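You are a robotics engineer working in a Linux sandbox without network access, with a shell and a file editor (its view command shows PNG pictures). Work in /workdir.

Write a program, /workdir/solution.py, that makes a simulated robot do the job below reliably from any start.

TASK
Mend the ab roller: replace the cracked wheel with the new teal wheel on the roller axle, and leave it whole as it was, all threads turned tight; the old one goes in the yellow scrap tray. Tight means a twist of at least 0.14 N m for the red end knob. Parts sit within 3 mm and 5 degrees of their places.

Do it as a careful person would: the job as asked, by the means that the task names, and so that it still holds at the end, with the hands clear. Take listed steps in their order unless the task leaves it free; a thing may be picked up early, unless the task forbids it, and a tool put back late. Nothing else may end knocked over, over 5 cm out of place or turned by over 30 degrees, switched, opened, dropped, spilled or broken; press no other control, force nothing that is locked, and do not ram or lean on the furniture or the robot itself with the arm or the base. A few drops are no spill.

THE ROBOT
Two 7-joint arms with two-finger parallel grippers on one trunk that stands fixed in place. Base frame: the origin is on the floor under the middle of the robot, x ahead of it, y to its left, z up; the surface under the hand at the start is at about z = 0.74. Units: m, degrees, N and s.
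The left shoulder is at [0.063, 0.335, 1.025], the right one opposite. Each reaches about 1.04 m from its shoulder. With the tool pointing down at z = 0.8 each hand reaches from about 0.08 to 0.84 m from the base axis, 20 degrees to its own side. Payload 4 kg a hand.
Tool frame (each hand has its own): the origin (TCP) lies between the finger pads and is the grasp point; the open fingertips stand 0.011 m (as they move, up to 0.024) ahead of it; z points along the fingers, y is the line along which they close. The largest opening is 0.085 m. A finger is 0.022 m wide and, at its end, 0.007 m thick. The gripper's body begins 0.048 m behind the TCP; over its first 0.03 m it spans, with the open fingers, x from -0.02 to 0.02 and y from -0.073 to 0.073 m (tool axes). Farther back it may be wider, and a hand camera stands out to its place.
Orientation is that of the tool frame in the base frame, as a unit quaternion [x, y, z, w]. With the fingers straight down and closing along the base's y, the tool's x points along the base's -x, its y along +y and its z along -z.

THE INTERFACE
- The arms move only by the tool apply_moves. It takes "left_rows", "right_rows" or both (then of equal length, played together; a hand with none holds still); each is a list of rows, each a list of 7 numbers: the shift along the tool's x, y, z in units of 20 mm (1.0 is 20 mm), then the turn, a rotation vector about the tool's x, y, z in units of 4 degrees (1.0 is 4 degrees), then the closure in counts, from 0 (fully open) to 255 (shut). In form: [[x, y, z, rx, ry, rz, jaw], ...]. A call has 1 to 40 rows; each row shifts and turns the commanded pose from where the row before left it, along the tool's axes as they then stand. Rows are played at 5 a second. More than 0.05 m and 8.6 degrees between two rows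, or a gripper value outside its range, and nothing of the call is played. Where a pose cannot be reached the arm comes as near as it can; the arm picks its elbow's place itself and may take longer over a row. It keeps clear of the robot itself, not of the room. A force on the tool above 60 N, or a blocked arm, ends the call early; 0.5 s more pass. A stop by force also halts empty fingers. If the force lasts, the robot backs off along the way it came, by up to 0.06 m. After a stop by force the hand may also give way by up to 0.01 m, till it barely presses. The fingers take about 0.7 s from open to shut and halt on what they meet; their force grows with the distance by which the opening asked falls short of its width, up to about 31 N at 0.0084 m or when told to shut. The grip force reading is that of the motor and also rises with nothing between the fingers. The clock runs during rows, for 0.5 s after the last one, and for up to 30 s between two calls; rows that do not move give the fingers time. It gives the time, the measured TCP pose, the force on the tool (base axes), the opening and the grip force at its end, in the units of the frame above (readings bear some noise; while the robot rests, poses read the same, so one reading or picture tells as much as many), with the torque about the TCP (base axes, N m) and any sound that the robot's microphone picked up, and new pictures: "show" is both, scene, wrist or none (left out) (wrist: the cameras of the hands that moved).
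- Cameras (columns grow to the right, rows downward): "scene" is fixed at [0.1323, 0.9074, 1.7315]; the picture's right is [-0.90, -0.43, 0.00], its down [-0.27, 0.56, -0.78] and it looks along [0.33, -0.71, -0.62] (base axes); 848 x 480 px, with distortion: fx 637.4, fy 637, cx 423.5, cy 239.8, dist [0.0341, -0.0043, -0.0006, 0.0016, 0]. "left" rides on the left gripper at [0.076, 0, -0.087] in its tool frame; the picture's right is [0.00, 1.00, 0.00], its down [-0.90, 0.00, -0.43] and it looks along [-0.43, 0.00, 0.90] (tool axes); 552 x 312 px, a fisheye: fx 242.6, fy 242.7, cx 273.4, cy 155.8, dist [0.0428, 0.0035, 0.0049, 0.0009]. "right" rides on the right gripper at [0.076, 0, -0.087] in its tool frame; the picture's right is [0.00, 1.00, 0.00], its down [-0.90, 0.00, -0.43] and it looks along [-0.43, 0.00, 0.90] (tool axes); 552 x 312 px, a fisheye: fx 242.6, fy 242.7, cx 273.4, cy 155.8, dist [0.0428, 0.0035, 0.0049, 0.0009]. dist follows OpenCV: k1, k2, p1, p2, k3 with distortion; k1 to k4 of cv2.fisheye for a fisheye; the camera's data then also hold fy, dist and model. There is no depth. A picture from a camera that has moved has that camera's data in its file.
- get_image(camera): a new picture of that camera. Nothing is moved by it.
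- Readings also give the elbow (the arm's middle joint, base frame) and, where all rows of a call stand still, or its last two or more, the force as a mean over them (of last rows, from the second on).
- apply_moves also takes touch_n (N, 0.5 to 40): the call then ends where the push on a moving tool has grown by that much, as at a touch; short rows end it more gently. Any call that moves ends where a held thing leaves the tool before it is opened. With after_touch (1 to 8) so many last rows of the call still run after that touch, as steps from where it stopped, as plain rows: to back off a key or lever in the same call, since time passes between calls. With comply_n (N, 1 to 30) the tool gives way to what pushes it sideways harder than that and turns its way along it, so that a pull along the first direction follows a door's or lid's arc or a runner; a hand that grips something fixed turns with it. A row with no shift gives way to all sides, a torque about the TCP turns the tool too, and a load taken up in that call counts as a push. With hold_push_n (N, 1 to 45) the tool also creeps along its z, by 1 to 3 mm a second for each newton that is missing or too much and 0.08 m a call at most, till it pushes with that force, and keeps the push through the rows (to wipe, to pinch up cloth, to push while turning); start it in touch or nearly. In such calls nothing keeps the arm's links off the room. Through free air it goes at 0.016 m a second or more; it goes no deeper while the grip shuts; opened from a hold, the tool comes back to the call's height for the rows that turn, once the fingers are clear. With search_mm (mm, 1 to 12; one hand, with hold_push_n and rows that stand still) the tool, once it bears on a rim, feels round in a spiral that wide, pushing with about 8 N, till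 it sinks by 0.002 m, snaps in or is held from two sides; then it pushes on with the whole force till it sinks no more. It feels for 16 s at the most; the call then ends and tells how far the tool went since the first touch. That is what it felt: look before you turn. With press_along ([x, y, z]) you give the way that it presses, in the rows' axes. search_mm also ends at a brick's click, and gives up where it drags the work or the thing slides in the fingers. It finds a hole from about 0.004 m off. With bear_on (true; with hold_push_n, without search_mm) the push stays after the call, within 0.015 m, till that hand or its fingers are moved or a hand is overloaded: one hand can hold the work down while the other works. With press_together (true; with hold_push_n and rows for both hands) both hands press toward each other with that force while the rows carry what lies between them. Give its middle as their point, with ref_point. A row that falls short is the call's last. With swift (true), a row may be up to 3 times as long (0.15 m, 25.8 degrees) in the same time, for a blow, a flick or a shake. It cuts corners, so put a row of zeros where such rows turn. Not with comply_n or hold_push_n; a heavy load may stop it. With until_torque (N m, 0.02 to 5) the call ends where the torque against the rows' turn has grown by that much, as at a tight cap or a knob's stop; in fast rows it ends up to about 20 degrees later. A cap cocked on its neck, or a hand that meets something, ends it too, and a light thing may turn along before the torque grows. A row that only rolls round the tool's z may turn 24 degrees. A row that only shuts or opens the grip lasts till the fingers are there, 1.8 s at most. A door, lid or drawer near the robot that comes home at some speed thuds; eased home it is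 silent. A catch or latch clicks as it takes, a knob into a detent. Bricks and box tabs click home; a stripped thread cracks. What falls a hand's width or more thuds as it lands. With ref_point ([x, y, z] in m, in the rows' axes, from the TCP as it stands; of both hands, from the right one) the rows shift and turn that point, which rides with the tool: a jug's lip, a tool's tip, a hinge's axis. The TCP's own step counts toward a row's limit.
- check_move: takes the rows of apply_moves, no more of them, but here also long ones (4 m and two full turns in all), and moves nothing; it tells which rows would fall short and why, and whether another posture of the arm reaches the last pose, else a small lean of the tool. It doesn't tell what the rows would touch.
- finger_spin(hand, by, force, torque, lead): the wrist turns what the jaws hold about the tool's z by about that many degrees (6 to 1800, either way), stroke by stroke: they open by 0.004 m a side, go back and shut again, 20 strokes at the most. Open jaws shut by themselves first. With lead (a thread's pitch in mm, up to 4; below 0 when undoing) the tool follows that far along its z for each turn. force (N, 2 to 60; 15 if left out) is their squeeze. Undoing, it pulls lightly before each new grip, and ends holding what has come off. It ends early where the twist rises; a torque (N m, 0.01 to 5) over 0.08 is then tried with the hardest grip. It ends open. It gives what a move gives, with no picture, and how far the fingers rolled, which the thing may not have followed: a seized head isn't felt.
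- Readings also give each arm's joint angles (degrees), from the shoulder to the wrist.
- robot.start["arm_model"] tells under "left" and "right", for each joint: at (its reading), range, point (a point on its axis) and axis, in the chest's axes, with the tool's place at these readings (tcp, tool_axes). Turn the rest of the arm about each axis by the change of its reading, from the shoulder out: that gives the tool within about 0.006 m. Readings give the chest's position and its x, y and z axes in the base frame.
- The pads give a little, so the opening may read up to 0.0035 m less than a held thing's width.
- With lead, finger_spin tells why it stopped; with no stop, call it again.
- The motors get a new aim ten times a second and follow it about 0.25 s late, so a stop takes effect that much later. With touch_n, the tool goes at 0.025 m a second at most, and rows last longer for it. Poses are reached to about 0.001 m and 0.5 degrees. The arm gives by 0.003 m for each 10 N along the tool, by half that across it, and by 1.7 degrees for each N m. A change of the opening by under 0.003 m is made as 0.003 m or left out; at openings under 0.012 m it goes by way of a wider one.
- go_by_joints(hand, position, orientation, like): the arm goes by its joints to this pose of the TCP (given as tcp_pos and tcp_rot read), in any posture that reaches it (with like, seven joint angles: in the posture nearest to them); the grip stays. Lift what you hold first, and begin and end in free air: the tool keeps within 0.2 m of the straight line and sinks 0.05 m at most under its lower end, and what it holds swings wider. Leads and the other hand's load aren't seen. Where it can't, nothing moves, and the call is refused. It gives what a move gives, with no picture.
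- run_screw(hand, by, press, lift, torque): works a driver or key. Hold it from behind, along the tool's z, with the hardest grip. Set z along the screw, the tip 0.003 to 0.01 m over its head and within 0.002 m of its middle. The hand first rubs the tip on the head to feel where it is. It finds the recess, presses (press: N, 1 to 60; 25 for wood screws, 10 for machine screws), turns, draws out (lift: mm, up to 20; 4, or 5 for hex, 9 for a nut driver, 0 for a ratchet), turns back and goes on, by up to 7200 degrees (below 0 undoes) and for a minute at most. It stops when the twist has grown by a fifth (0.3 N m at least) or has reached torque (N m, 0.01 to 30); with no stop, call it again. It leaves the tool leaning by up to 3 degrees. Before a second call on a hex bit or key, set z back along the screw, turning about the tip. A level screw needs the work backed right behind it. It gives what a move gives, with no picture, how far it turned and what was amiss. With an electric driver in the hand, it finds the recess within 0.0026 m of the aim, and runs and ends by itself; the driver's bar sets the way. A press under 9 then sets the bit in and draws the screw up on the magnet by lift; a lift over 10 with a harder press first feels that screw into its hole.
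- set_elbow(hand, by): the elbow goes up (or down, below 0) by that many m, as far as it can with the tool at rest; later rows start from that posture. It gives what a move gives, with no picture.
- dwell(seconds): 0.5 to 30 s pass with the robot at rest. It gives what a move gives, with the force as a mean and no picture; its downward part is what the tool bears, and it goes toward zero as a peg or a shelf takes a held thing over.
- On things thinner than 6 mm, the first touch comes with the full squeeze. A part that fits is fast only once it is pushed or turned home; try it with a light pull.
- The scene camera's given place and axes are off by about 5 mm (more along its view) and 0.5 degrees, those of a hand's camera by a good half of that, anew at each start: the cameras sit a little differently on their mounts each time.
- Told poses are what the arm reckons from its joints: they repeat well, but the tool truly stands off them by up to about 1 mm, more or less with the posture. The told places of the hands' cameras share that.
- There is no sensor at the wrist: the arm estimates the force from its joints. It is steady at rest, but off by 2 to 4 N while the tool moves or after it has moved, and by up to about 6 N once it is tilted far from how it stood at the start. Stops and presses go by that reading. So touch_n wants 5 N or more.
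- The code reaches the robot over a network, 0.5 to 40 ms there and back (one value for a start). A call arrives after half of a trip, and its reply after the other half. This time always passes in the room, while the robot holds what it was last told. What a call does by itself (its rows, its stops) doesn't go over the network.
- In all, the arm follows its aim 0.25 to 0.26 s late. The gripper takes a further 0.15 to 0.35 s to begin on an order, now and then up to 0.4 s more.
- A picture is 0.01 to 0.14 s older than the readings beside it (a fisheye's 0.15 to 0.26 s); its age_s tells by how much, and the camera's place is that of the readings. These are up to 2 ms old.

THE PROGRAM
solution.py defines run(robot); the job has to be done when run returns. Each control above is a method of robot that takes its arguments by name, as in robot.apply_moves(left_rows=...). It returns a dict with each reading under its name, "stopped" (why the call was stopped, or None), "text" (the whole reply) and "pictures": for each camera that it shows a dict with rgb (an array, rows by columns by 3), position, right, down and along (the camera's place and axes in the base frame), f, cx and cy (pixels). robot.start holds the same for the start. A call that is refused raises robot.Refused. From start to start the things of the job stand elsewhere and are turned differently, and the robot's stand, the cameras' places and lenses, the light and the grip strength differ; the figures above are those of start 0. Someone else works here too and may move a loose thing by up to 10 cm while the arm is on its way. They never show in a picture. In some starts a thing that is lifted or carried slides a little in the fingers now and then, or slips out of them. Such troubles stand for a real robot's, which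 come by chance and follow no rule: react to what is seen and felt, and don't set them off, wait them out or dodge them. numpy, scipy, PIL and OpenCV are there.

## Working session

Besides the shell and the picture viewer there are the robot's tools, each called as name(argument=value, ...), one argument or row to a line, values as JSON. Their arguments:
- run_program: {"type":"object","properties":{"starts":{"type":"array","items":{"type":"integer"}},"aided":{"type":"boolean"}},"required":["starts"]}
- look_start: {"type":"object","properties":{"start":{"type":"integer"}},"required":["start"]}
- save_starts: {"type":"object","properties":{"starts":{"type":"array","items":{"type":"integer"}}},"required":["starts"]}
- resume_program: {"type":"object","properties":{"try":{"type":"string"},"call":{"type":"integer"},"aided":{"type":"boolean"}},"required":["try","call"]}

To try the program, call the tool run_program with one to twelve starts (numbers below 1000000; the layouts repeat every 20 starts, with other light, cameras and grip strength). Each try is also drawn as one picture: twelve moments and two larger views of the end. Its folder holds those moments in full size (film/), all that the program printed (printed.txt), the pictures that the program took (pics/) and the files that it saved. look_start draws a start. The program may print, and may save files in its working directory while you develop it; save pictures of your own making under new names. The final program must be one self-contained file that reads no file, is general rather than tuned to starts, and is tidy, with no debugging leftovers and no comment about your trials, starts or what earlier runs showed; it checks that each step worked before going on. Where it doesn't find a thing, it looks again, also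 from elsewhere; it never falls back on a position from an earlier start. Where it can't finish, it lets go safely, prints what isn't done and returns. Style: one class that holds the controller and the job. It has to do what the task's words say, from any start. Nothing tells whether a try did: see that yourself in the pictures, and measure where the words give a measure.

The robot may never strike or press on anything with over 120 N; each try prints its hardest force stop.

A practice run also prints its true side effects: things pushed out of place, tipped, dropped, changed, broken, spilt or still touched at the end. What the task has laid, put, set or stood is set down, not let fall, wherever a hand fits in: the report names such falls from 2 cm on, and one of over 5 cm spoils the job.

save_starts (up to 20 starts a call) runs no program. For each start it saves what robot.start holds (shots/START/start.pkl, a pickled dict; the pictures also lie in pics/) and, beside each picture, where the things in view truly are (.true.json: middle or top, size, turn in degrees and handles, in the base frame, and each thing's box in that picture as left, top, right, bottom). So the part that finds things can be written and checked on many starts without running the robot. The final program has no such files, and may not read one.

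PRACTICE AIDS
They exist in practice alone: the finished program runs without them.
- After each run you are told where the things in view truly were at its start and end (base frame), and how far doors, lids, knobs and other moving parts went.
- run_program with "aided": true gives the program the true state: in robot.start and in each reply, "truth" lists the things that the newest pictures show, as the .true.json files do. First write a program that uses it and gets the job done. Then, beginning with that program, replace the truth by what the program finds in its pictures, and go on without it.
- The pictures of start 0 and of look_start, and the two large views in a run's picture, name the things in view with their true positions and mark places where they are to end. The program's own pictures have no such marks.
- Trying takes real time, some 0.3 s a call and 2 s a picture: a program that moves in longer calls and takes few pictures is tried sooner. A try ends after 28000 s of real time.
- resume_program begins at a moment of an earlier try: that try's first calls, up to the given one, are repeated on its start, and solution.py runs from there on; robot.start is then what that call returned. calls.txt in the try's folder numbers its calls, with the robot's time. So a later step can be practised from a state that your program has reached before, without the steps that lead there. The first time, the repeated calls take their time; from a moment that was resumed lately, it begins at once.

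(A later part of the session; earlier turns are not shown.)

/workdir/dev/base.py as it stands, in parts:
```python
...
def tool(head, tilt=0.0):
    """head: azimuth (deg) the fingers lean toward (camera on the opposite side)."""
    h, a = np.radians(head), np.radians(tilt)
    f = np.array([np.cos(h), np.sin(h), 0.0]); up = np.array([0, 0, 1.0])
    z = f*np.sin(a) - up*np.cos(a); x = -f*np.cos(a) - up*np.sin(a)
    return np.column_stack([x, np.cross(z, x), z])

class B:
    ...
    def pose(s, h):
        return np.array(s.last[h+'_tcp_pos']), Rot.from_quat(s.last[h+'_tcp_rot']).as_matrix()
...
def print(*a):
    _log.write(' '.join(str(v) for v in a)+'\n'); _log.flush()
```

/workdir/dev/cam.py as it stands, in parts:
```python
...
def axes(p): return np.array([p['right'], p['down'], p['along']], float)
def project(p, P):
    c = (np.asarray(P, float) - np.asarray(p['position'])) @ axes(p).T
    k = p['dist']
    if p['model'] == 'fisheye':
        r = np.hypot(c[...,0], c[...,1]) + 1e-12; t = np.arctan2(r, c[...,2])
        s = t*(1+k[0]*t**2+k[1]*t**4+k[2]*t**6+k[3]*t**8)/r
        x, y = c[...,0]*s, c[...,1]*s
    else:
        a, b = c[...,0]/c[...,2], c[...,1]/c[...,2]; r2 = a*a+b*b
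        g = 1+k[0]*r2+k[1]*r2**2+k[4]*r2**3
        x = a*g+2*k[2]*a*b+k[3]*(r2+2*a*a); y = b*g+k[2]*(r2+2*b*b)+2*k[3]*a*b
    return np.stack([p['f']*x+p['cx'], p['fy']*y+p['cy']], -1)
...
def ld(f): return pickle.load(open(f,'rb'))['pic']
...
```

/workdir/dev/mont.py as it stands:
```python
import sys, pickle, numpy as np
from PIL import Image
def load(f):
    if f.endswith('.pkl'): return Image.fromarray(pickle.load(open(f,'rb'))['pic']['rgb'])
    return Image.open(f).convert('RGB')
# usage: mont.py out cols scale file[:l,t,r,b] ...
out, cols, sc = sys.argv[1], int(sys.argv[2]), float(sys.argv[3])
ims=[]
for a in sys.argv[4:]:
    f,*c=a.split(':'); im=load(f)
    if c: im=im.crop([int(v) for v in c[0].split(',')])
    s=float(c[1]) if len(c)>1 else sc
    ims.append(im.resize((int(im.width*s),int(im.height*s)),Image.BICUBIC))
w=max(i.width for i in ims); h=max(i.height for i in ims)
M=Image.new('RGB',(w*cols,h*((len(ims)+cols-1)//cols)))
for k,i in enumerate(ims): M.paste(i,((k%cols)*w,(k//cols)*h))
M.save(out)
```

View /tmp/m.png

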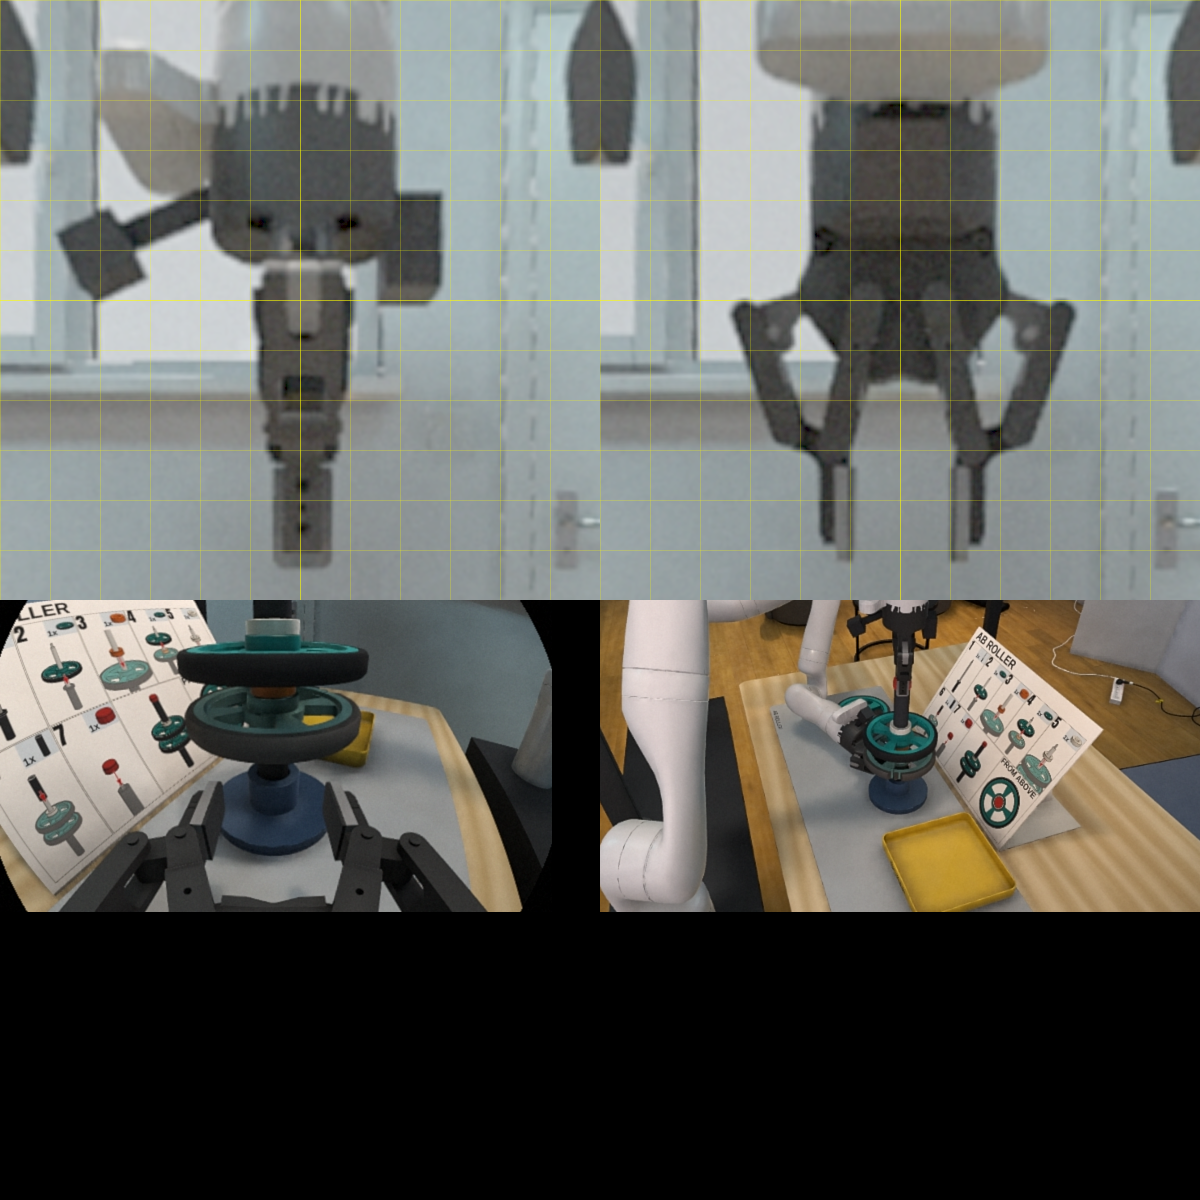

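```bash
cd /workdir/runs/009_start7; python3 -c "
import pickle
for f in ['side2','h0','h1','h1s','h2s']:
    print(f,[(t['name'][-9:],t.get('yaw')) for t in pickle.load(open(f+'.pkl','rb'))['truth'] if any(k in t['name'] for k in ('axle','wheel','knob','collar'))])"; python3 /workdir/dev/mont.py /tmp/m.png 2 1 h1.pkl h1s.pkl:250,130,434,234:3
```

```text
side2 [('eal wheel', 25.0), ('eal wheel', -90.0), ('te collar', -90.0), (' end knob', -90.0), ('ked wheel', -90.0), ('ller axle', -90.0)]
h0 [('eal wheel', 25.0), ('eal wheel', -48.0), ('te collar', -55.0), (' end knob', -87.0), ('ked wheel', -48.0), ('ller axle', -87.0)]
h1 [('eal wheel', 25.0), ('eal wheel', -48.0), ('te collar', -55.0), (' end knob', -87.0), ('ked wheel', -48.0), ('ller axle', -87.0)]
h1s [('eal wheel', 25.0), ('eal wheel', -48.0), ('te collar', -55.0), (' end knob', -87.0), ('ked wheel', -48.0), ('ller axle', -87.0)]
h2s [('eal wheel', 25.0), ('eal wheel', -48.0), ('te collar', -55.0), (' end knob', -87.0), ('ked wheel', -48.0), ('ller axle', -87.0)]
```

View /tmp/m.png

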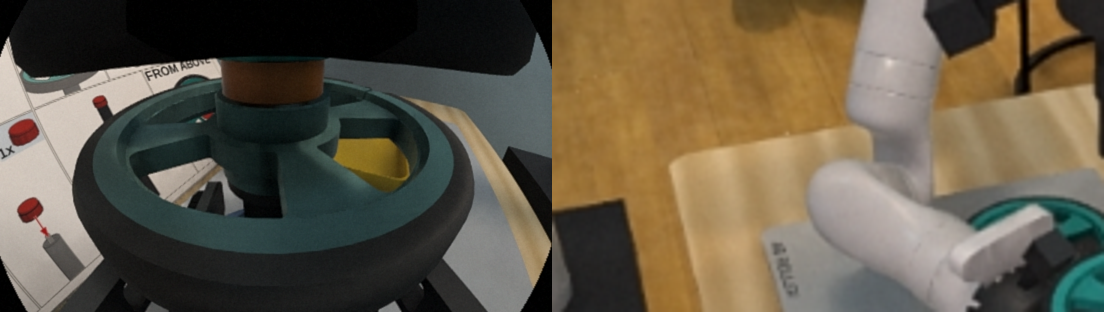

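```bash
cd /workdir
cat > dev/v1.py <<'EOF'
import sys; sys.path.insert(0,'/workdir/dev')
from cam import *
from scipy.spatial.transform import Rotation as Rot
from scipy.optimize import least_squares
from scipy.ndimage import map_coordinates
def fix(p, d):
    q = dict(p); A = axes(p); q['position'] = p['position']+A.T@d[:3]
    q['right'], q['down'], q['along'] = Rot.from_rotvec(d[3:6]).as_matrix()@A
    return q
def circ(c, r, n=120):
    a = np.arange(n)*2*np.pi/n; u = np.stack([np.cos(a), np.sin(a), 0*a], 1); return np.asarray(c)+r*u, u
def edges(p, P, u, span):
    F = cv2.GaussianBlur(p['rgb'].astype(np.float32), (0, 0), 0.7)@np.array([-1, .7, .3], np.float32)
    uv = project(p, P); t = project(p, P+1e-3*np.cross([0, 0, 1], u))-uv
    n = np.stack([t[:,1], -t[:,0]], 1); n /= np.linalg.norm(n, axis=1, keepdims=True)
    n *= np.sign(((project(p, P+1e-3*u)-uv)*n).sum(1))[:,None]
    s = np.arange(-span, span+.01, .25); X = uv[:,None]+s[None,:,None]*n[:,None]
    f = map_coordinates(F, [X[...,1], X[...,0]], order=3, mode='nearest'); g = f[:,:-4]-f[:,4:]
    k = g.argmax(1); ok = (g.max(1) > 6)&(k > 0)&(k < g.shape[1]-1)&(uv[:,0]>3)&(uv[:,0]<548)&(uv[:,1]>3)&(uv[:,1]<308)
    return uv+s[2:-2][k][:,None]*n, n, ok
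def bundle(obs, free):
    x = np.r_[np.zeros(6), 0.0685, 0.026]
    for span in (10, 6, 4, 3, 3):
        E = []
        for p, c in obs:
            P, u = circ(np.array(c)+[0, 0, x[7]], x[6]); E.append(edges(fix(p, x), P, u, span))
        def res(x, split=False):
            r = [((project(fix(p, x), circ(np.array(c)+[0, 0, x[7]], x[6])[0])-e)*n).sum(1)[ok] for (p, c), (e, n, ok) in zip(obs, E)]
            return r if split else np.concatenate(r+[(x[7:]-0.026)/(0.01 if free else 1e-6)])
        x = least_squares(res, x, loss='cauchy', f_scale=0.7, x_scale=0.001).x
    print(np.round(x[:3]*1e3, 1), np.round(np.degrees(x[3:6]), 2), np.round(x[6:]*1e3, 2), [(len(r), round(float(np.median(abs(r))), 2)) for r in res(x, True)])
    return x
if __name__ == '__main__':
    D = '/workdir/runs/002_start0/'; W = (.578, .221, .748); U = (.59, .03, .892)
    for free in (0, 1):
        bundle([(ld(D+f+'.pkl'), W) for f in ('a0', 'a1', 'a2', 'a3', 'a4l')]+[(ld(D+f+'.pkl'), U) for f in ('a0', 'a4l')], free)
        bundle([(ld(D+f+'.pkl'), U) for f in ('a4', 'a6', 'a8')]+[(ld(D+f+'.pkl'), W) for f in ('a4', 'a6')], free)
        D4 = '/workdir/runs/004_start16/'; U4 = (.5395, -.02, .892)
        bundle([(ld(D4+f+'.pkl'), U4) for f in ('ga', 'gc', 'ca', 'cc', 'wa')]+[(ld(D4+'wd.pkl'), (.381, -.415, .748)), (ld('/workdir/runs/003_start16/k0.pkl'), (.54, -.02, .892))], free)
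EOF
python3 dev/v1.py
```

```text
[ 2.5 -2.2 -6.6] [ 0.12  0.13 -0.01] [67.11 26.  ] [(112, 1.51), (120, 1.0), (120, 0.24), (101, 1.25), (120, 0.01), (109, 1.26), (106, 0.27)]
[0.6 1.  1. ] [ 0.23 -0.26 -0.09] [66.98 26.  ] [(105, 0.99), (102, 0.26), (109, 0.51), (120, 0.99), (120, 0.25)]
[-1.4  3.8  0. ] [ 0.1  -0.41 -0.31] [67.21 26.  ] [(82, 0.26), (46, 0.0), (101, 0.25), (64, 0.25), (77, 0.51), (120, 0.51), (103, 0.5)]
[ 2.6 -3.1 -7.1] [ 0.42  0.2  -0.19] [66.99 27.09] [(79, 1.49), (120, 1.0), (120, 0.23), (120, 1.01), (120, 0.02), (110, 0.64), (106, 0.81)]
[ 3.2  7.6 -6.1] [-0.43  0.33 -0.42] [67.35 31.65] [(105, 0.57), (101, 0.01), (110, 0.67), (120, 0.26), (120, 0.25)]
[-1.6  6.4 -0.4] [-0.12 -0.5  -0.25] [66.86 28.41] [(82, 0.5), (47, 0.24), (101, 0.23), (64, 0.25), (77, 0.47), (120, 0.5), (103, 0.25)]
```

```bash
cd /workdir; ls; ls dev runs; cat dev/base.py; cat dev/cam.py; cat dev/kin.py
```

```text
dev
pics
runs
shots
solution.py
start0
dev:
base.py
cam.py
e1.py
e2.py
e3.py
e4.py
e5.py
e6.py
e7.py
kin.py
mont.py
pp.sh
v1.py

runs:
002_start0
003_start16
004_start16
005_start16
006_start16
007_start6
008_start1
008_start13
008_start4
009_start7
import numpy as np, cv2, pickle
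from scipy.spatial.transform import Rotation as Rot

def tool(head, tilt=0.0):
    """head: azimuth (deg) the fingers lean toward (camera on the opposite side)."""
    h, a = np.radians(head), np.radians(tilt)
    f = np.array([np.cos(h), np.sin(h), 0.0]); up = np.array([0, 0, 1.0])
    z = f*np.sin(a) - up*np.cos(a); x = -f*np.cos(a) - up*np.sin(a)
    return np.column_stack([x, np.cross(z, x), z])

class B:
    def __init__(s, robot):
        s.r = robot; s.last = dict(robot.start); s.jaw = {'left': 0, 'right': 0}; s.n = 0
    def pose(s, h):
        return np.array(s.last[h+'_tcp_pos']), Rot.from_quat(s.last[h+'_tcp_rot']).as_matrix()
    def up(s, rep):
        s.last.update(rep); return rep
    def rows(s, h, p, R, step=0.04, ang=7.0, start=None):
        p0, R0 = start or s.pose(h)
        w = Rot.from_matrix(R0.T@R).as_rotvec()
        n = max(1, int(np.ceil(max(np.linalg.norm(p-p0)/step, np.degrees(np.linalg.norm(w))/ang))))
        out = []
        for i in range(n):
            Ri = R0@Rot.from_rotvec(w*i/n).as_matrix()
            out.append([*(Ri.T@(p-p0)/n/0.02), *(np.degrees(w)/n/4), s.jaw[h]])
        return [[float(v) for v in r] for r in out]
    def go(s, h, p, R=None, step=0.04, ang=7.0, **kw):
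        p = np.array(p, float); R = s.pose(h)[1] if R is None else R
        rows = s.rows(h, p, R, step, ang)
        for i in range(0, len(rows), 40):
            rep = s.up(s.r.apply_moves(**{h+'_rows': rows[i:i+40]}, **kw))
            if rep['stopped']: break
        q, Q = s.pose(h)
        print(f"go {h} {np.round(p,4)} err {np.round((q-p)*1000,1)} ang {np.degrees(Rot.from_matrix(Q.T@R).magnitude()):.2f} F {s.last[h+'_ft_force']} T {s.last[h+'_wrist_torque']} w {s.last[h+'_width']} stop {rep['stopped']} J {s.last[h+'_joint angles']}")
        return rep
    def grip(s, h, c, n=1):
        s.jaw[h] = int(c)
        rep = s.up(s.r.apply_moves(**{h+'_rows': [[0,0,0,0,0,0,int(c)]]*n}))
        print('grip', h, c, 'w', rep[h+'_width'], 'gf', rep[h+'_gripper_force'], 'F', rep[h+'_ft_force'], 'T', rep[h+'_wrist_torque'], rep['stopped'])
        return rep
    def pic(s, cam, name=None):
        rep = s.r.get_image(camera=cam)
        p = rep['pictures'][cam]
        if name:
            pickle.dump({'pic': p, 'last': {k: v for k, v in s.last.items() if k != 'pictures'}, 'truth': rep.get('truth')}, open(name+'.pkl', 'wb'))
        return rep
def tr(rep, name):
    for t in rep.get('truth') or []:
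        if name in t['name']: print('    TRUE', t['name'], t.get('centre'), 'yaw', t.get('yaw'), 'tilt', t.get('tilt'), t.get('foot_top_z'))
def short(rep, h='right'):
    o = 'left' if h == 'right' else 'right'
    return {k.replace(h+'_',''): v for k, v in rep.items() if k not in ('truth', 'pictures', 'text') and not k.startswith((o, 'chest', h+'_elbow', h+'_joint', h+'_mean'))}
Z = np.array([0, 0, 1.0])
def tcp_for(corner, R, w):
    tip = 0.011 + np.sqrt(0.0571**2-(w/2-0.005)**2) - 0.043
    return np.asarray(corner) - R@np.array([0.011, 0, tip])
def quat(R): return [float(v) for v in Rot.from_matrix(R).as_quat()]
_log = open('log.txt', 'w')
def print(*a):
    _log.write(' '.join(str(v) for v in a)+'\n'); _log.flush()
import numpy as np, cv2, pickle
def axes(p): return np.array([p['right'], p['down'], p['along']], float)
def project(p, P):
    c = (np.asarray(P, float) - np.asarray(p['position'])) @ axes(p).T
    k = p['dist']
    if p['model'] == 'fisheye':
        r = np.hypot(c[...,0], c[...,1]) + 1e-12; t = np.arctan2(r, c[...,2])
        s = t*(1+k[0]*t**2+k[1]*t**4+k[2]*t**6+k[3]*t**8)/r
        x, y = c[...,0]*s, c[...,1]*s
    else:
        a, b = c[...,0]/c[...,2], c[...,1]/c[...,2]; r2 = a*a+b*b
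        g = 1+k[0]*r2+k[1]*r2**2+k[4]*r2**3
        x = a*g+2*k[2]*a*b+k[3]*(r2+2*a*a); y = b*g+k[2]*(r2+2*b*b)+2*k[3]*a*b
    return np.stack([p['f']*x+p['cx'], p['fy']*y+p['cy']], -1)
def rays(p, uv):
    uv = np.asarray(uv, float); x = (uv[...,0]-p['cx'])/p['f']; y = (uv[...,1]-p['cy'])/p['fy']; k = p['dist']
    if p['model'] == 'fisheye':
        d = np.hypot(x, y)+1e-12; t = d.copy()
        for _ in range(12): t = d/(1+k[0]*t**2+k[1]*t**4+k[2]*t**6+k[3]*t**8)
        c = np.stack([x/d*np.sin(t), y/d*np.sin(t), np.cos(t)], -1)
    else:
        a, b = x.copy(), y.copy()
        for _ in range(8):
            r2 = a*a+b*b; g = 1+k[0]*r2+k[1]*r2**2+k[4]*r2**3
            a, b = (x-2*k[2]*a*b-k[3]*(r2+2*a*a))/g, (y-k[2]*(r2+2*b*b)-2*k[3]*a*b)/g
        c = np.stack([a, b, np.ones_like(a)], -1); c /= np.linalg.norm(c, axis=-1, keepdims=True)
    return c @ axes(p)
def unwarp(p, o, ex, ey, half, res):
    g = np.arange(-half, half, res); U, V = np.meshgrid(g, g)
    P = np.asarray(o)+U[...,None]*np.asarray(ex)+V[...,None]*np.asarray(ey)
    uv = project(p, P).astype(np.float32)
    return cv2.remap(p['rgb'], uv[...,0], uv[...,1], cv2.INTER_CUBIC)
def ld(f): return pickle.load(open(f,'rb'))['pic']
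def grid(im, half, res, step=0.01):
    im = im.copy()
    for v in np.arange(-half, half+1e-9, step):
        k = int(round((v+half)/res))
        if k < im.shape[0]:
            a = 0.6 if abs(v) < 1e-6 else 0.25
            im[k] = (im[k]*(1-a)+a*np.array([255,255,0])).astype(np.uint8); im[:,k] = (im[:,k]*(1-a)+a*np.array([255,255,0])).astype(np.uint8)
    return im
import numpy as np, pickle
from scipy.spatial.transform import Rotation as Rot
from scipy.optimize import least_squares
st = pickle.load(open('/workdir/shots/0/start.pkl','rb'))
CH = np.array(st['chest position'])
def fk(h, q):
    m = st['arm_model'][h]; R = np.eye(3); t = np.zeros(3); pts = []
    for i in range(7):
        p = np.array(m['point'][i]); pts.append(R@p+t+CH)
        Ri = Rot.from_rotvec(np.array(m['axis'][i])*np.radians(q[i]-m['at'][i])).as_matrix()
        t = t + R@(p-Ri@p); R = R@Ri
    return R@np.array(m['tcp'])+t+CH, R@np.array(m['tool_axes']).T, pts
LIM = np.array(st['arm_model']['left']['range'])
def ik(h, p, R, like, w=0.002):
    def f(q):
        a, A, _ = fk(h, q)
        return np.r_[(a-p)*1000, np.degrees(Rot.from_matrix(A.T@R).as_rotvec())*3, w*(q-like)]
    r = least_squares(f, np.clip(like, LIM[:,0]+1, LIM[:,1]-1), bounds=(LIM[:,0], LIM[:,1]))
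    return r.x, np.linalg.norm(r.fun[:6])
def sols(h, p, R, n=60, seed=0):
    g = np.random.default_rng(seed); out = []
    for _ in range(n):
        q, e = ik(h, p, R, g.uniform(LIM[:,0], LIM[:,1]))
        if e < 0.5: out.append(q)
    return out
def margin(q): return np.minimum(q-LIM[:,0], LIM[:,1]-q).min()
```

```bash
cd /workdir; cat dev/v1.py; cat dev/e7.py; cat dev/e4.py; cat dev/mont.py; cat dev/pp.sh; nproc; free -g
```

```text
import sys; sys.path.insert(0,'/workdir/dev')
from cam import *
from scipy.spatial.transform import Rotation as Rot
from scipy.optimize import least_squares
from scipy.ndimage import map_coordinates
def fix(p, d):
    q = dict(p); A = axes(p); q['position'] = p['position']+A.T@d[:3]
    q['right'], q['down'], q['along'] = Rot.from_rotvec(d[3:6]).as_matrix()@A
    return q
def circ(c, r, n=120):
    a = np.arange(n)*2*np.pi/n; u = np.stack([np.cos(a), np.sin(a), 0*a], 1); return np.asarray(c)+r*u, u
def edges(p, P, u, span):
    F = cv2.GaussianBlur(p['rgb'].astype(np.float32), (0, 0), 0.7)@np.array([-1, .7, .3], np.float32)
    uv = project(p, P); t = project(p, P+1e-3*np.cross([0, 0, 1], u))-uv
    n = np.stack([t[:,1], -t[:,0]], 1); n /= np.linalg.norm(n, axis=1, keepdims=True)
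    n *= np.sign(((project(p, P+1e-3*u)-uv)*n).sum(1))[:,None]
    s = np.arange(-span, span+.01, .25); X = uv[:,None]+s[None,:,None]*n[:,None]
    f = map_coordinates(F, [X[...,1], X[...,0]], order=3, mode='nearest'); g = f[:,:-4]-f[:,4:]
    k = g.argmax(1); ok = (g.max(1) > 6)&(k > 0)&(k < g.shape[1]-1)&(uv[:,0]>3)&(uv[:,0]<548)&(uv[:,1]>3)&(uv[:,1]<308)
    return uv+s[2:-2][k][:,None]*n, n, ok
def bundle(obs, free):
    x = np.r_[np.zeros(6), 0.0685, 0.026]
    for span in (10, 6, 4, 3, 3):
        E = []
        for p, c in obs:
            P, u = circ(np.array(c)+[0, 0, x[7]], x[6]); E.append(edges(fix(p, x), P, u, span))
        def res(x, split=False):
            r = [((project(fix(p, x), circ(np.array(c)+[0, 0, x[7]], x[6])[0])-e)*n).sum(1)[ok] for (p, c), (e, n, ok) in zip(obs, E)]
            return r if split else np.concatenate(r+[(x[7:]-0.026)/(0.01 if free else 1e-6)])
        x = least_squares(res, x, loss='cauchy', f_scale=0.7, x_scale=0.001).x
    print(np.round(x[:3]*1e3, 1), np.round(np.degrees(x[3:6]), 2), np.round(x[6:]*1e3, 2), [(len(r), round(float(np.median(abs(r))), 2)) for r in res(x, True)])
    return x
if __name__ == '__main__':
    D = '/workdir/runs/002_start0/'; W = (.578, .221, .748); U = (.59, .03, .892)
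    for free in (0, 1):
        bundle([(ld(D+f+'.pkl'), W) for f in ('a0', 'a1', 'a2', 'a3', 'a4l')]+[(ld(D+f+'.pkl'), U) for f in ('a0', 'a4l')], free)
        bundle([(ld(D+f+'.pkl'), U) for f in ('a4', 'a6', 'a8')]+[(ld(D+f+'.pkl'), W) for f in ('a4', 'a6')], free)
        D4 = '/workdir/runs/004_start16/'; U4 = (.5395, -.02, .892)
        bundle([(ld(D4+f+'.pkl'), U4) for f in ('ga', 'gc', 'ca', 'cc', 'wa')]+[(ld(D4+'wd.pkl'), (.381, -.415, .748)), (ld('/workdir/runs/003_start16/k0.pkl'), (.54, -.02, .892))], free)
def run(robot):
    b = B(robot); h = 'right'
    A = np.array([t['centre'] for t in robot.start['truth'] if 'knob' in t['name']][0])*[1, 1, 0]
    b.go(h, [0.40, -0.15, 1.10], tool(0))
    rep = b.up(robot.go_by_joints(hand='left', position=[0.40, 0.03, 1.17], orientation=quat(tool(-90, 80)), like=[-10, 30, 0, 100, 80, 70, -110])); print(short(rep, 'left'), rep['left_joint angles'])
    b.pic('left', 'side0'); b.grip(h, 140); b.pic('left', 'side1')
    b.go(h, [0.40, -0.15, 1.10], tool(-90)); b.pic('left', 'side2')
    b.go(h, [0.42, -0.2, 1.10], tool(-20))
    R = tool(-65+180, -85); p = A+Z*0.817-R[:, 2]*0.010
    q = p-R[:, 2]*0.11
    rep = b.up(robot.go_by_joints(hand='left', position=list(q+Z*0.1), orientation=quat(R), like=[-10, 60, -20, 130, 60, -70, 20])); print(short(rep, 'left'), rep['left_joint angles'], rep['left_elbow'])
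    b.jaw['left'] = 90
    b.go('left', q+Z*0.02, R); b.pic('left', 'h0')
    b.go('left', p-R[:, 2]*0.07, R, step=0.005, touch_n=8)
    b.go('left', p, R, step=0.005, touch_n=8); b.pic('left', 'h1'); b.pic('scene', 'h1s')
    b.grip('left', 255); tr(b.pic('left'), 'axle'); print(b.last['left_elbow'])
    b.jaw[h] = 100
    b.go(h, A+Z*1.08, tool(-20))
    b.go(h, A+Z*1.046, tool(-20), step=0.01); b.pic('scene', 'h2s')
    def yaws():
        return [(t['name'][-4:], t['yaw'], t['centre'][2]) for t in b.pic('right')['truth'] if any(k in t['name'] for k in ('knob', 'collar'))]
    def turn(deg, n, thr=None):
        R0 = b.pose(h)[1]; T0 = b.last['right_wrist_torque'][2]
        rep = b.up(robot.apply_moves(right_rows=[[0, 0, 0, 0, 0, deg/n/4, 255]]*n, **({'until_torque': thr} if thr else {})))
        print('TURN', deg, n, 'thr', thr, 'went %.1f' % np.degrees(Rot.from_matrix(R0.T@b.pose(h)[1]).as_rotvec()[2]), 'Tz', T0, rep['right_wrist_torque'][2], 'L', rep['left_wrist_torque'][2], (rep['stopped'] or '')[:30], yaws(), [(k, v) for k, v in rep.items() if 'sound' in k or 'heard' in k])
    b.grip(h, 255)
    turn(-30, 5)
    for i in range(24): turn(5, 2)
    turn(-30, 5); turn(-30, 5); turn(-30, 5)
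    b.grip(h, 100)
def run(robot):
    b = B(robot); b.jaw['right'] = 60; h = 'right'
    A = np.array([0.54, -0.02, 0]); R = tool(90, 40)
    def pick(xy, z, w):
        p = tcp_for([*xy, z], R, w)
        b.go(h, [p[0], p[1], 1.10], R) if np.linalg.norm(np.array(xy)-A[:2]) > 0.02 else b.go(h, p+[0, -0.06, 0.06], R)
        b.go(h, p+[0, 0, 0.012], R); b.go(h, p, R, step=0.005, touch_n=6); b.grip(h, 255)
        return p
    def put_on(name, xy, dz, w, seat, offs, k):
        p = pick(xy, 0.748+dz, w)
        b.go(h, p+Z*0.30, R)
        q = tcp_for(A+Z*dz, R, w)
        for o in offs:
            o = np.array([*o, 0])/1000
            b.go(h, q+o+Z*1.045, R); b.pic(h, k+'0')
            print('OFFSET', o)
            rep = b.go(h, q+o+Z*1.005, R, step=0.004, touch_n=6); tr(b.pic(h), name); tr(b.pic('left'), 'axle')
        b.go(h, q+Z*(seat+0.012), R, step=0.01, touch_n=10)
        b.go(h, q+Z*(seat-0.006), R, step=0.004, touch_n=6)
        b.grip(h, 60); b.go(h, b.pose(h)[0]+[0, -0.06, 0.06], R); tr(b.pic(h, k+'1'), name)
        b.go(h, [*b.pose(h)[0][:2], 1.10], R)
    p = pick(A[:2], 0.868, 0.044)
    b.go(h, p+Z*0.205, R, step=0.01, touch_n=10); b.pic(h, 'x0')
    q = p+[0.01, -0.215, 0]
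    b.go(h, q+Z*0.205, R); b.go(h, q+Z*(0.752-0.844+0.015), R); b.pic(h, 'x1'); b.pic('scene', 'x1s')
    b.go(h, q+Z*(0.752-0.844-0.006), R, step=0.004, touch_n=6)
    b.grip(h, 60); b.go(h, b.pose(h)[0]+[0, -0.02, 0.06], R); tr(b.pic(h, 'x2'), 'cracked')
    b.go(h, [*b.pose(h)[0][:2], 1.10], R)
    put_on('teal', (0.381, -0.415), 0.024, 0.044, 0.844, [(2, 0), (0, 3), (0, -4), (5, 0), (0, 0)], 'w')
    put_on('spacer', (0.55, -0.39), 0.0015, 0.038, 0.878, [(2, 0), (0, 3), (0, -4), (0, 0)], 's')
    put_on('collar', (0.37, -0.292), 0.0015, 0.042, 0.892, [(2, 0), (0, 3), (0, 0)], 'c')
    put_on('grip', (0.371, -0.182), 0.052, 0.030, 0.904, [(2, 0), (0, 3), (0, 0)], 'g')
import sys, pickle, numpy as np
from PIL import Image
def load(f):
    if f.endswith('.pkl'): return Image.fromarray(pickle.load(open(f,'rb'))['pic']['rgb'])
    return Image.open(f).convert('RGB')
# usage: mont.py out cols scale file[:l,t,r,b] ...
out, cols, sc = sys.argv[1], int(sys.argv[2]), float(sys.argv[3])
ims=[]
for a in sys.argv[4:]:
    f,*c=a.split(':'); im=load(f)
    if c: im=im.crop([int(v) for v in c[0].split(',')])
    s=float(c[1]) if len(c)>1 else sc
    ims.append(im.resize((int(im.width*s),int(im.height*s)),Image.BICUBIC))
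w=max(i.width for i in ims); h=max(i.height for i in ims)
M=Image.new('RGB',(w*cols,h*((len(ims)+cols-1)//cols)))
for k,i in enumerate(ims): M.paste(i,((k%cols)*w,(k//cols)*h))
M.save(out)
#!/bin/bash
cut -c1-330 $1/log.txt | sed -E 's/stopped in row/STOP row/; s/\((right|left) hand\): the force on the tool changed.*//; s/ stop None//; s/ ang [0-9.]*//; s/ T \[[^]]*\]//; s/ J \[.*//; s/go (right|left)/go/' | grep -v "0.488, 0.208"
2
               total        used        free      shared  buff/cache   available
Mem:               3           0           3           0           0           3
Swap:              0           0           0
```

View /workdir/start0/pics/000_scene.png

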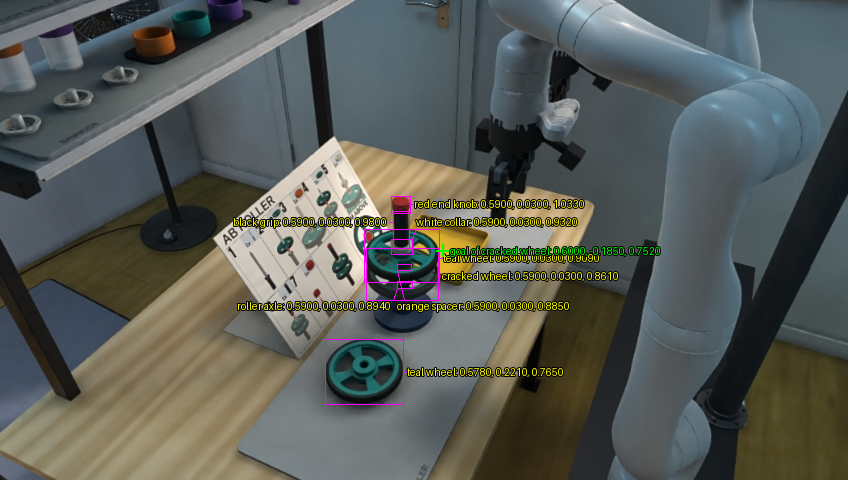

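```bash
cd /workdir; ls runs/002_start0 runs/003_start16 runs/004_start16 runs/007_start6 runs/009_start7; python3 dev/mont.py /tmp/m.png 3 1.0 runs/002_start0/a{0,1,2,3,4,4l,6,7,8}.pkl; cat shots/0/pics/*left*.true.json | head -c 2500; cat dev/e1.py
```

```text
runs/002_start0:
a0.pkl
a1.pkl
a2.pkl
a3.pkl
a4.pkl
a4l.pkl
a5.pkl
a6.pkl
a7.pkl
a8.pkl
calls.txt
film
film.png
pics
printed.txt
s1.pkl
s3.pkl
s4.pkl
s5.pkl
s6.pkl
solution.py

runs/003_start16:
calls.txt
film
film.png
k0.pkl
k0l.pkl
k1l.pkl
k20.pkl
k20l.pkl
k2l.pkl
k3l.pkl
k4l.pkl
k5l.pkl
k6l.pkl
k7l.pkl
pics
printed.txt
solution.py

runs/004_start16:
ca.pkl
calls.txt
cb.pkl
cbl.pkl
cc.pkl
ccl.pkl
cd.pkl
film
film.png
ga.pkl
gb.pkl
gbl.pkl
gc.pkl
gcl.pkl
gd.pkl
p0.pkl
p1.pkl
pics
printed.txt
sa.pkl
sb.pkl
sbl.pkl
sc.pkl
scl.pkl
sd.pkl
solution.py
wa.pkl
wb.pkl
wbl.pkl
wc.pkl
wcl.pkl
wd.pkl

runs/007_start6:
calls.txt
end.pkl
film
film.png
k0.pkl
k0l.pkl
k1.pkl
k1l.pkl
m0.pkl
m1.pkl
m2.pkl
m3.pkl
pics
printed.txt
solution.py

runs/009_start7:
calls.txt
film
film.png
h0.pkl
h1.pkl
h1s.pkl
h2s.pkl
log.txt
pics
printed.txt
side0.pkl
side1.pkl
side2.pkl
solution.py
{"time_s": 0.0, "things": [{"name": "teal wheel", "centre": [0.578, 0.221, 0.765], "size": [0.15, 0.15, 0.034], "yaw": 140.0, "tilt": 0, "foot_top_z": [0.748, 0.782], "box": [273, 151, 334, 206]}, {"name": "orange spacer", "centre": [0.59, 0.03, 0.885], "size": [0.038, 0.036, 0.014], "yaw": -90.0, "tilt": 0, "foot_top_z": [0.878, 0.892]}, {"name": "teal wheel", "centre": [0.59, 0.03, 0.909], "size": [0.15, 0.15, 0.034], "yaw": -90.0, "tilt": 0, "foot_top_z": [0.892, 0.926], "box": [190, 189, 254, 251]}, {"name": "white collar", "centre": [0.59, 0.03, 0.932], "size": [0.042, 0.04, 0.012], "yaw": -90.0, "tilt": 0, "foot_top_z": [0.926, 0.938], "box": [202,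 219, 225, 238]}, {"name": "black grip", "centre": [0.59, 0.03, 0.98], "size": [0.03, 0.029, 0.085], "yaw": -90.0, "tilt": 0, "foot_top_z": [0.938, 1.023], "box": [193, 224, 222, 266]}, {"name": "red end knob", "centre": [0.59, 0.03, 1.033], "size": [0.034, 0.033, 0.018], "yaw": -90.0, "tilt": 0, "foot_top_z": [1.024, 1.042], "box": [190, 258, 214, 280]}, {"name": "cracked wheel", "centre": [0.59, 0.03, 0.861], "size": [0.15, 0.15, 0.034], "yaw": -90.0, "tilt": 0, "foot_top_z": [0.844, 0.878], "box": [188, 176, 254, 235]}, {"name": "scrap", "top": [0.6, -0.185, 0.752], "size": [0.184, 0.184], "yaw": -90.0}, {"name": "roller axle", "centre": [0.59, 0.03, 0.894], "size": [0.042, 0.042, 0.282], "yaw": -90.0, "tilt": 0, "foot_top_z": [0.753, 1.034]}]}def run(robot):
    b = B(robot)
    print(robot.start.get('truth'))
    A = np.array([0.59, 0.03, 0]); W = np.array([0.578, 0.221, 0])
    b.go('right', [0.36, -0.25, 1.15], tool(0))
    b.go('left', [0.578, 0.221, 1.0], tool(0))
    rep = b.pic('left', 'a0'); print(rep.keys()); print(rep['text'])
    b.go('left', [0.578, 0.221, 0.84], tool(0)); b.pic('left', 'a1'); b.pic('scene', 's1')
    b.go('left', [0.60, 0.221, 0.84], tool(0, -20)); b.pic('left', 'a2')
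    b.go('left', [0.52, 0.221, 0.84], tool(0, 30)); b.pic('left', 'a3'); b.pic('scene', 's3')
    b.go('left', [0.45, 0.25, 1.0], tool(0, 30))
    b.go('right', [0.47, -0.05, 1.0], tool(20, 35)); b.pic('right', 'a4'); b.pic('left','a4l'); b.pic('scene', 's4')
    b.go('right', [0.47, -0.0, 0.89], tool(20, 55)); b.pic('right', 'a5'); b.pic('scene', 's5')
    b.go('right', [0.45, -0.05, 1.12], tool(0, 10))
    b.go('right', [0.59, 0.03, 1.09], tool(0, 0)); b.pic('right', 'a6'); b.pic('scene', 's6')
    b.go('right', [0.62, -0.12, 1.0], tool(0, 20)); b.pic('right', 'a7')
    b.go('right', [0.5, -0.12, 1.1], tool(0, 0))
    rep = b.grip('right', 128); print(rep['text']); b.pic('right', 'a8')
    for c in (160, 200, 255, 100, 60, 0): b.grip('right', c)
    print(robot.check_move(right_rows=[[0,0,1,0,0,0,0]]))
```

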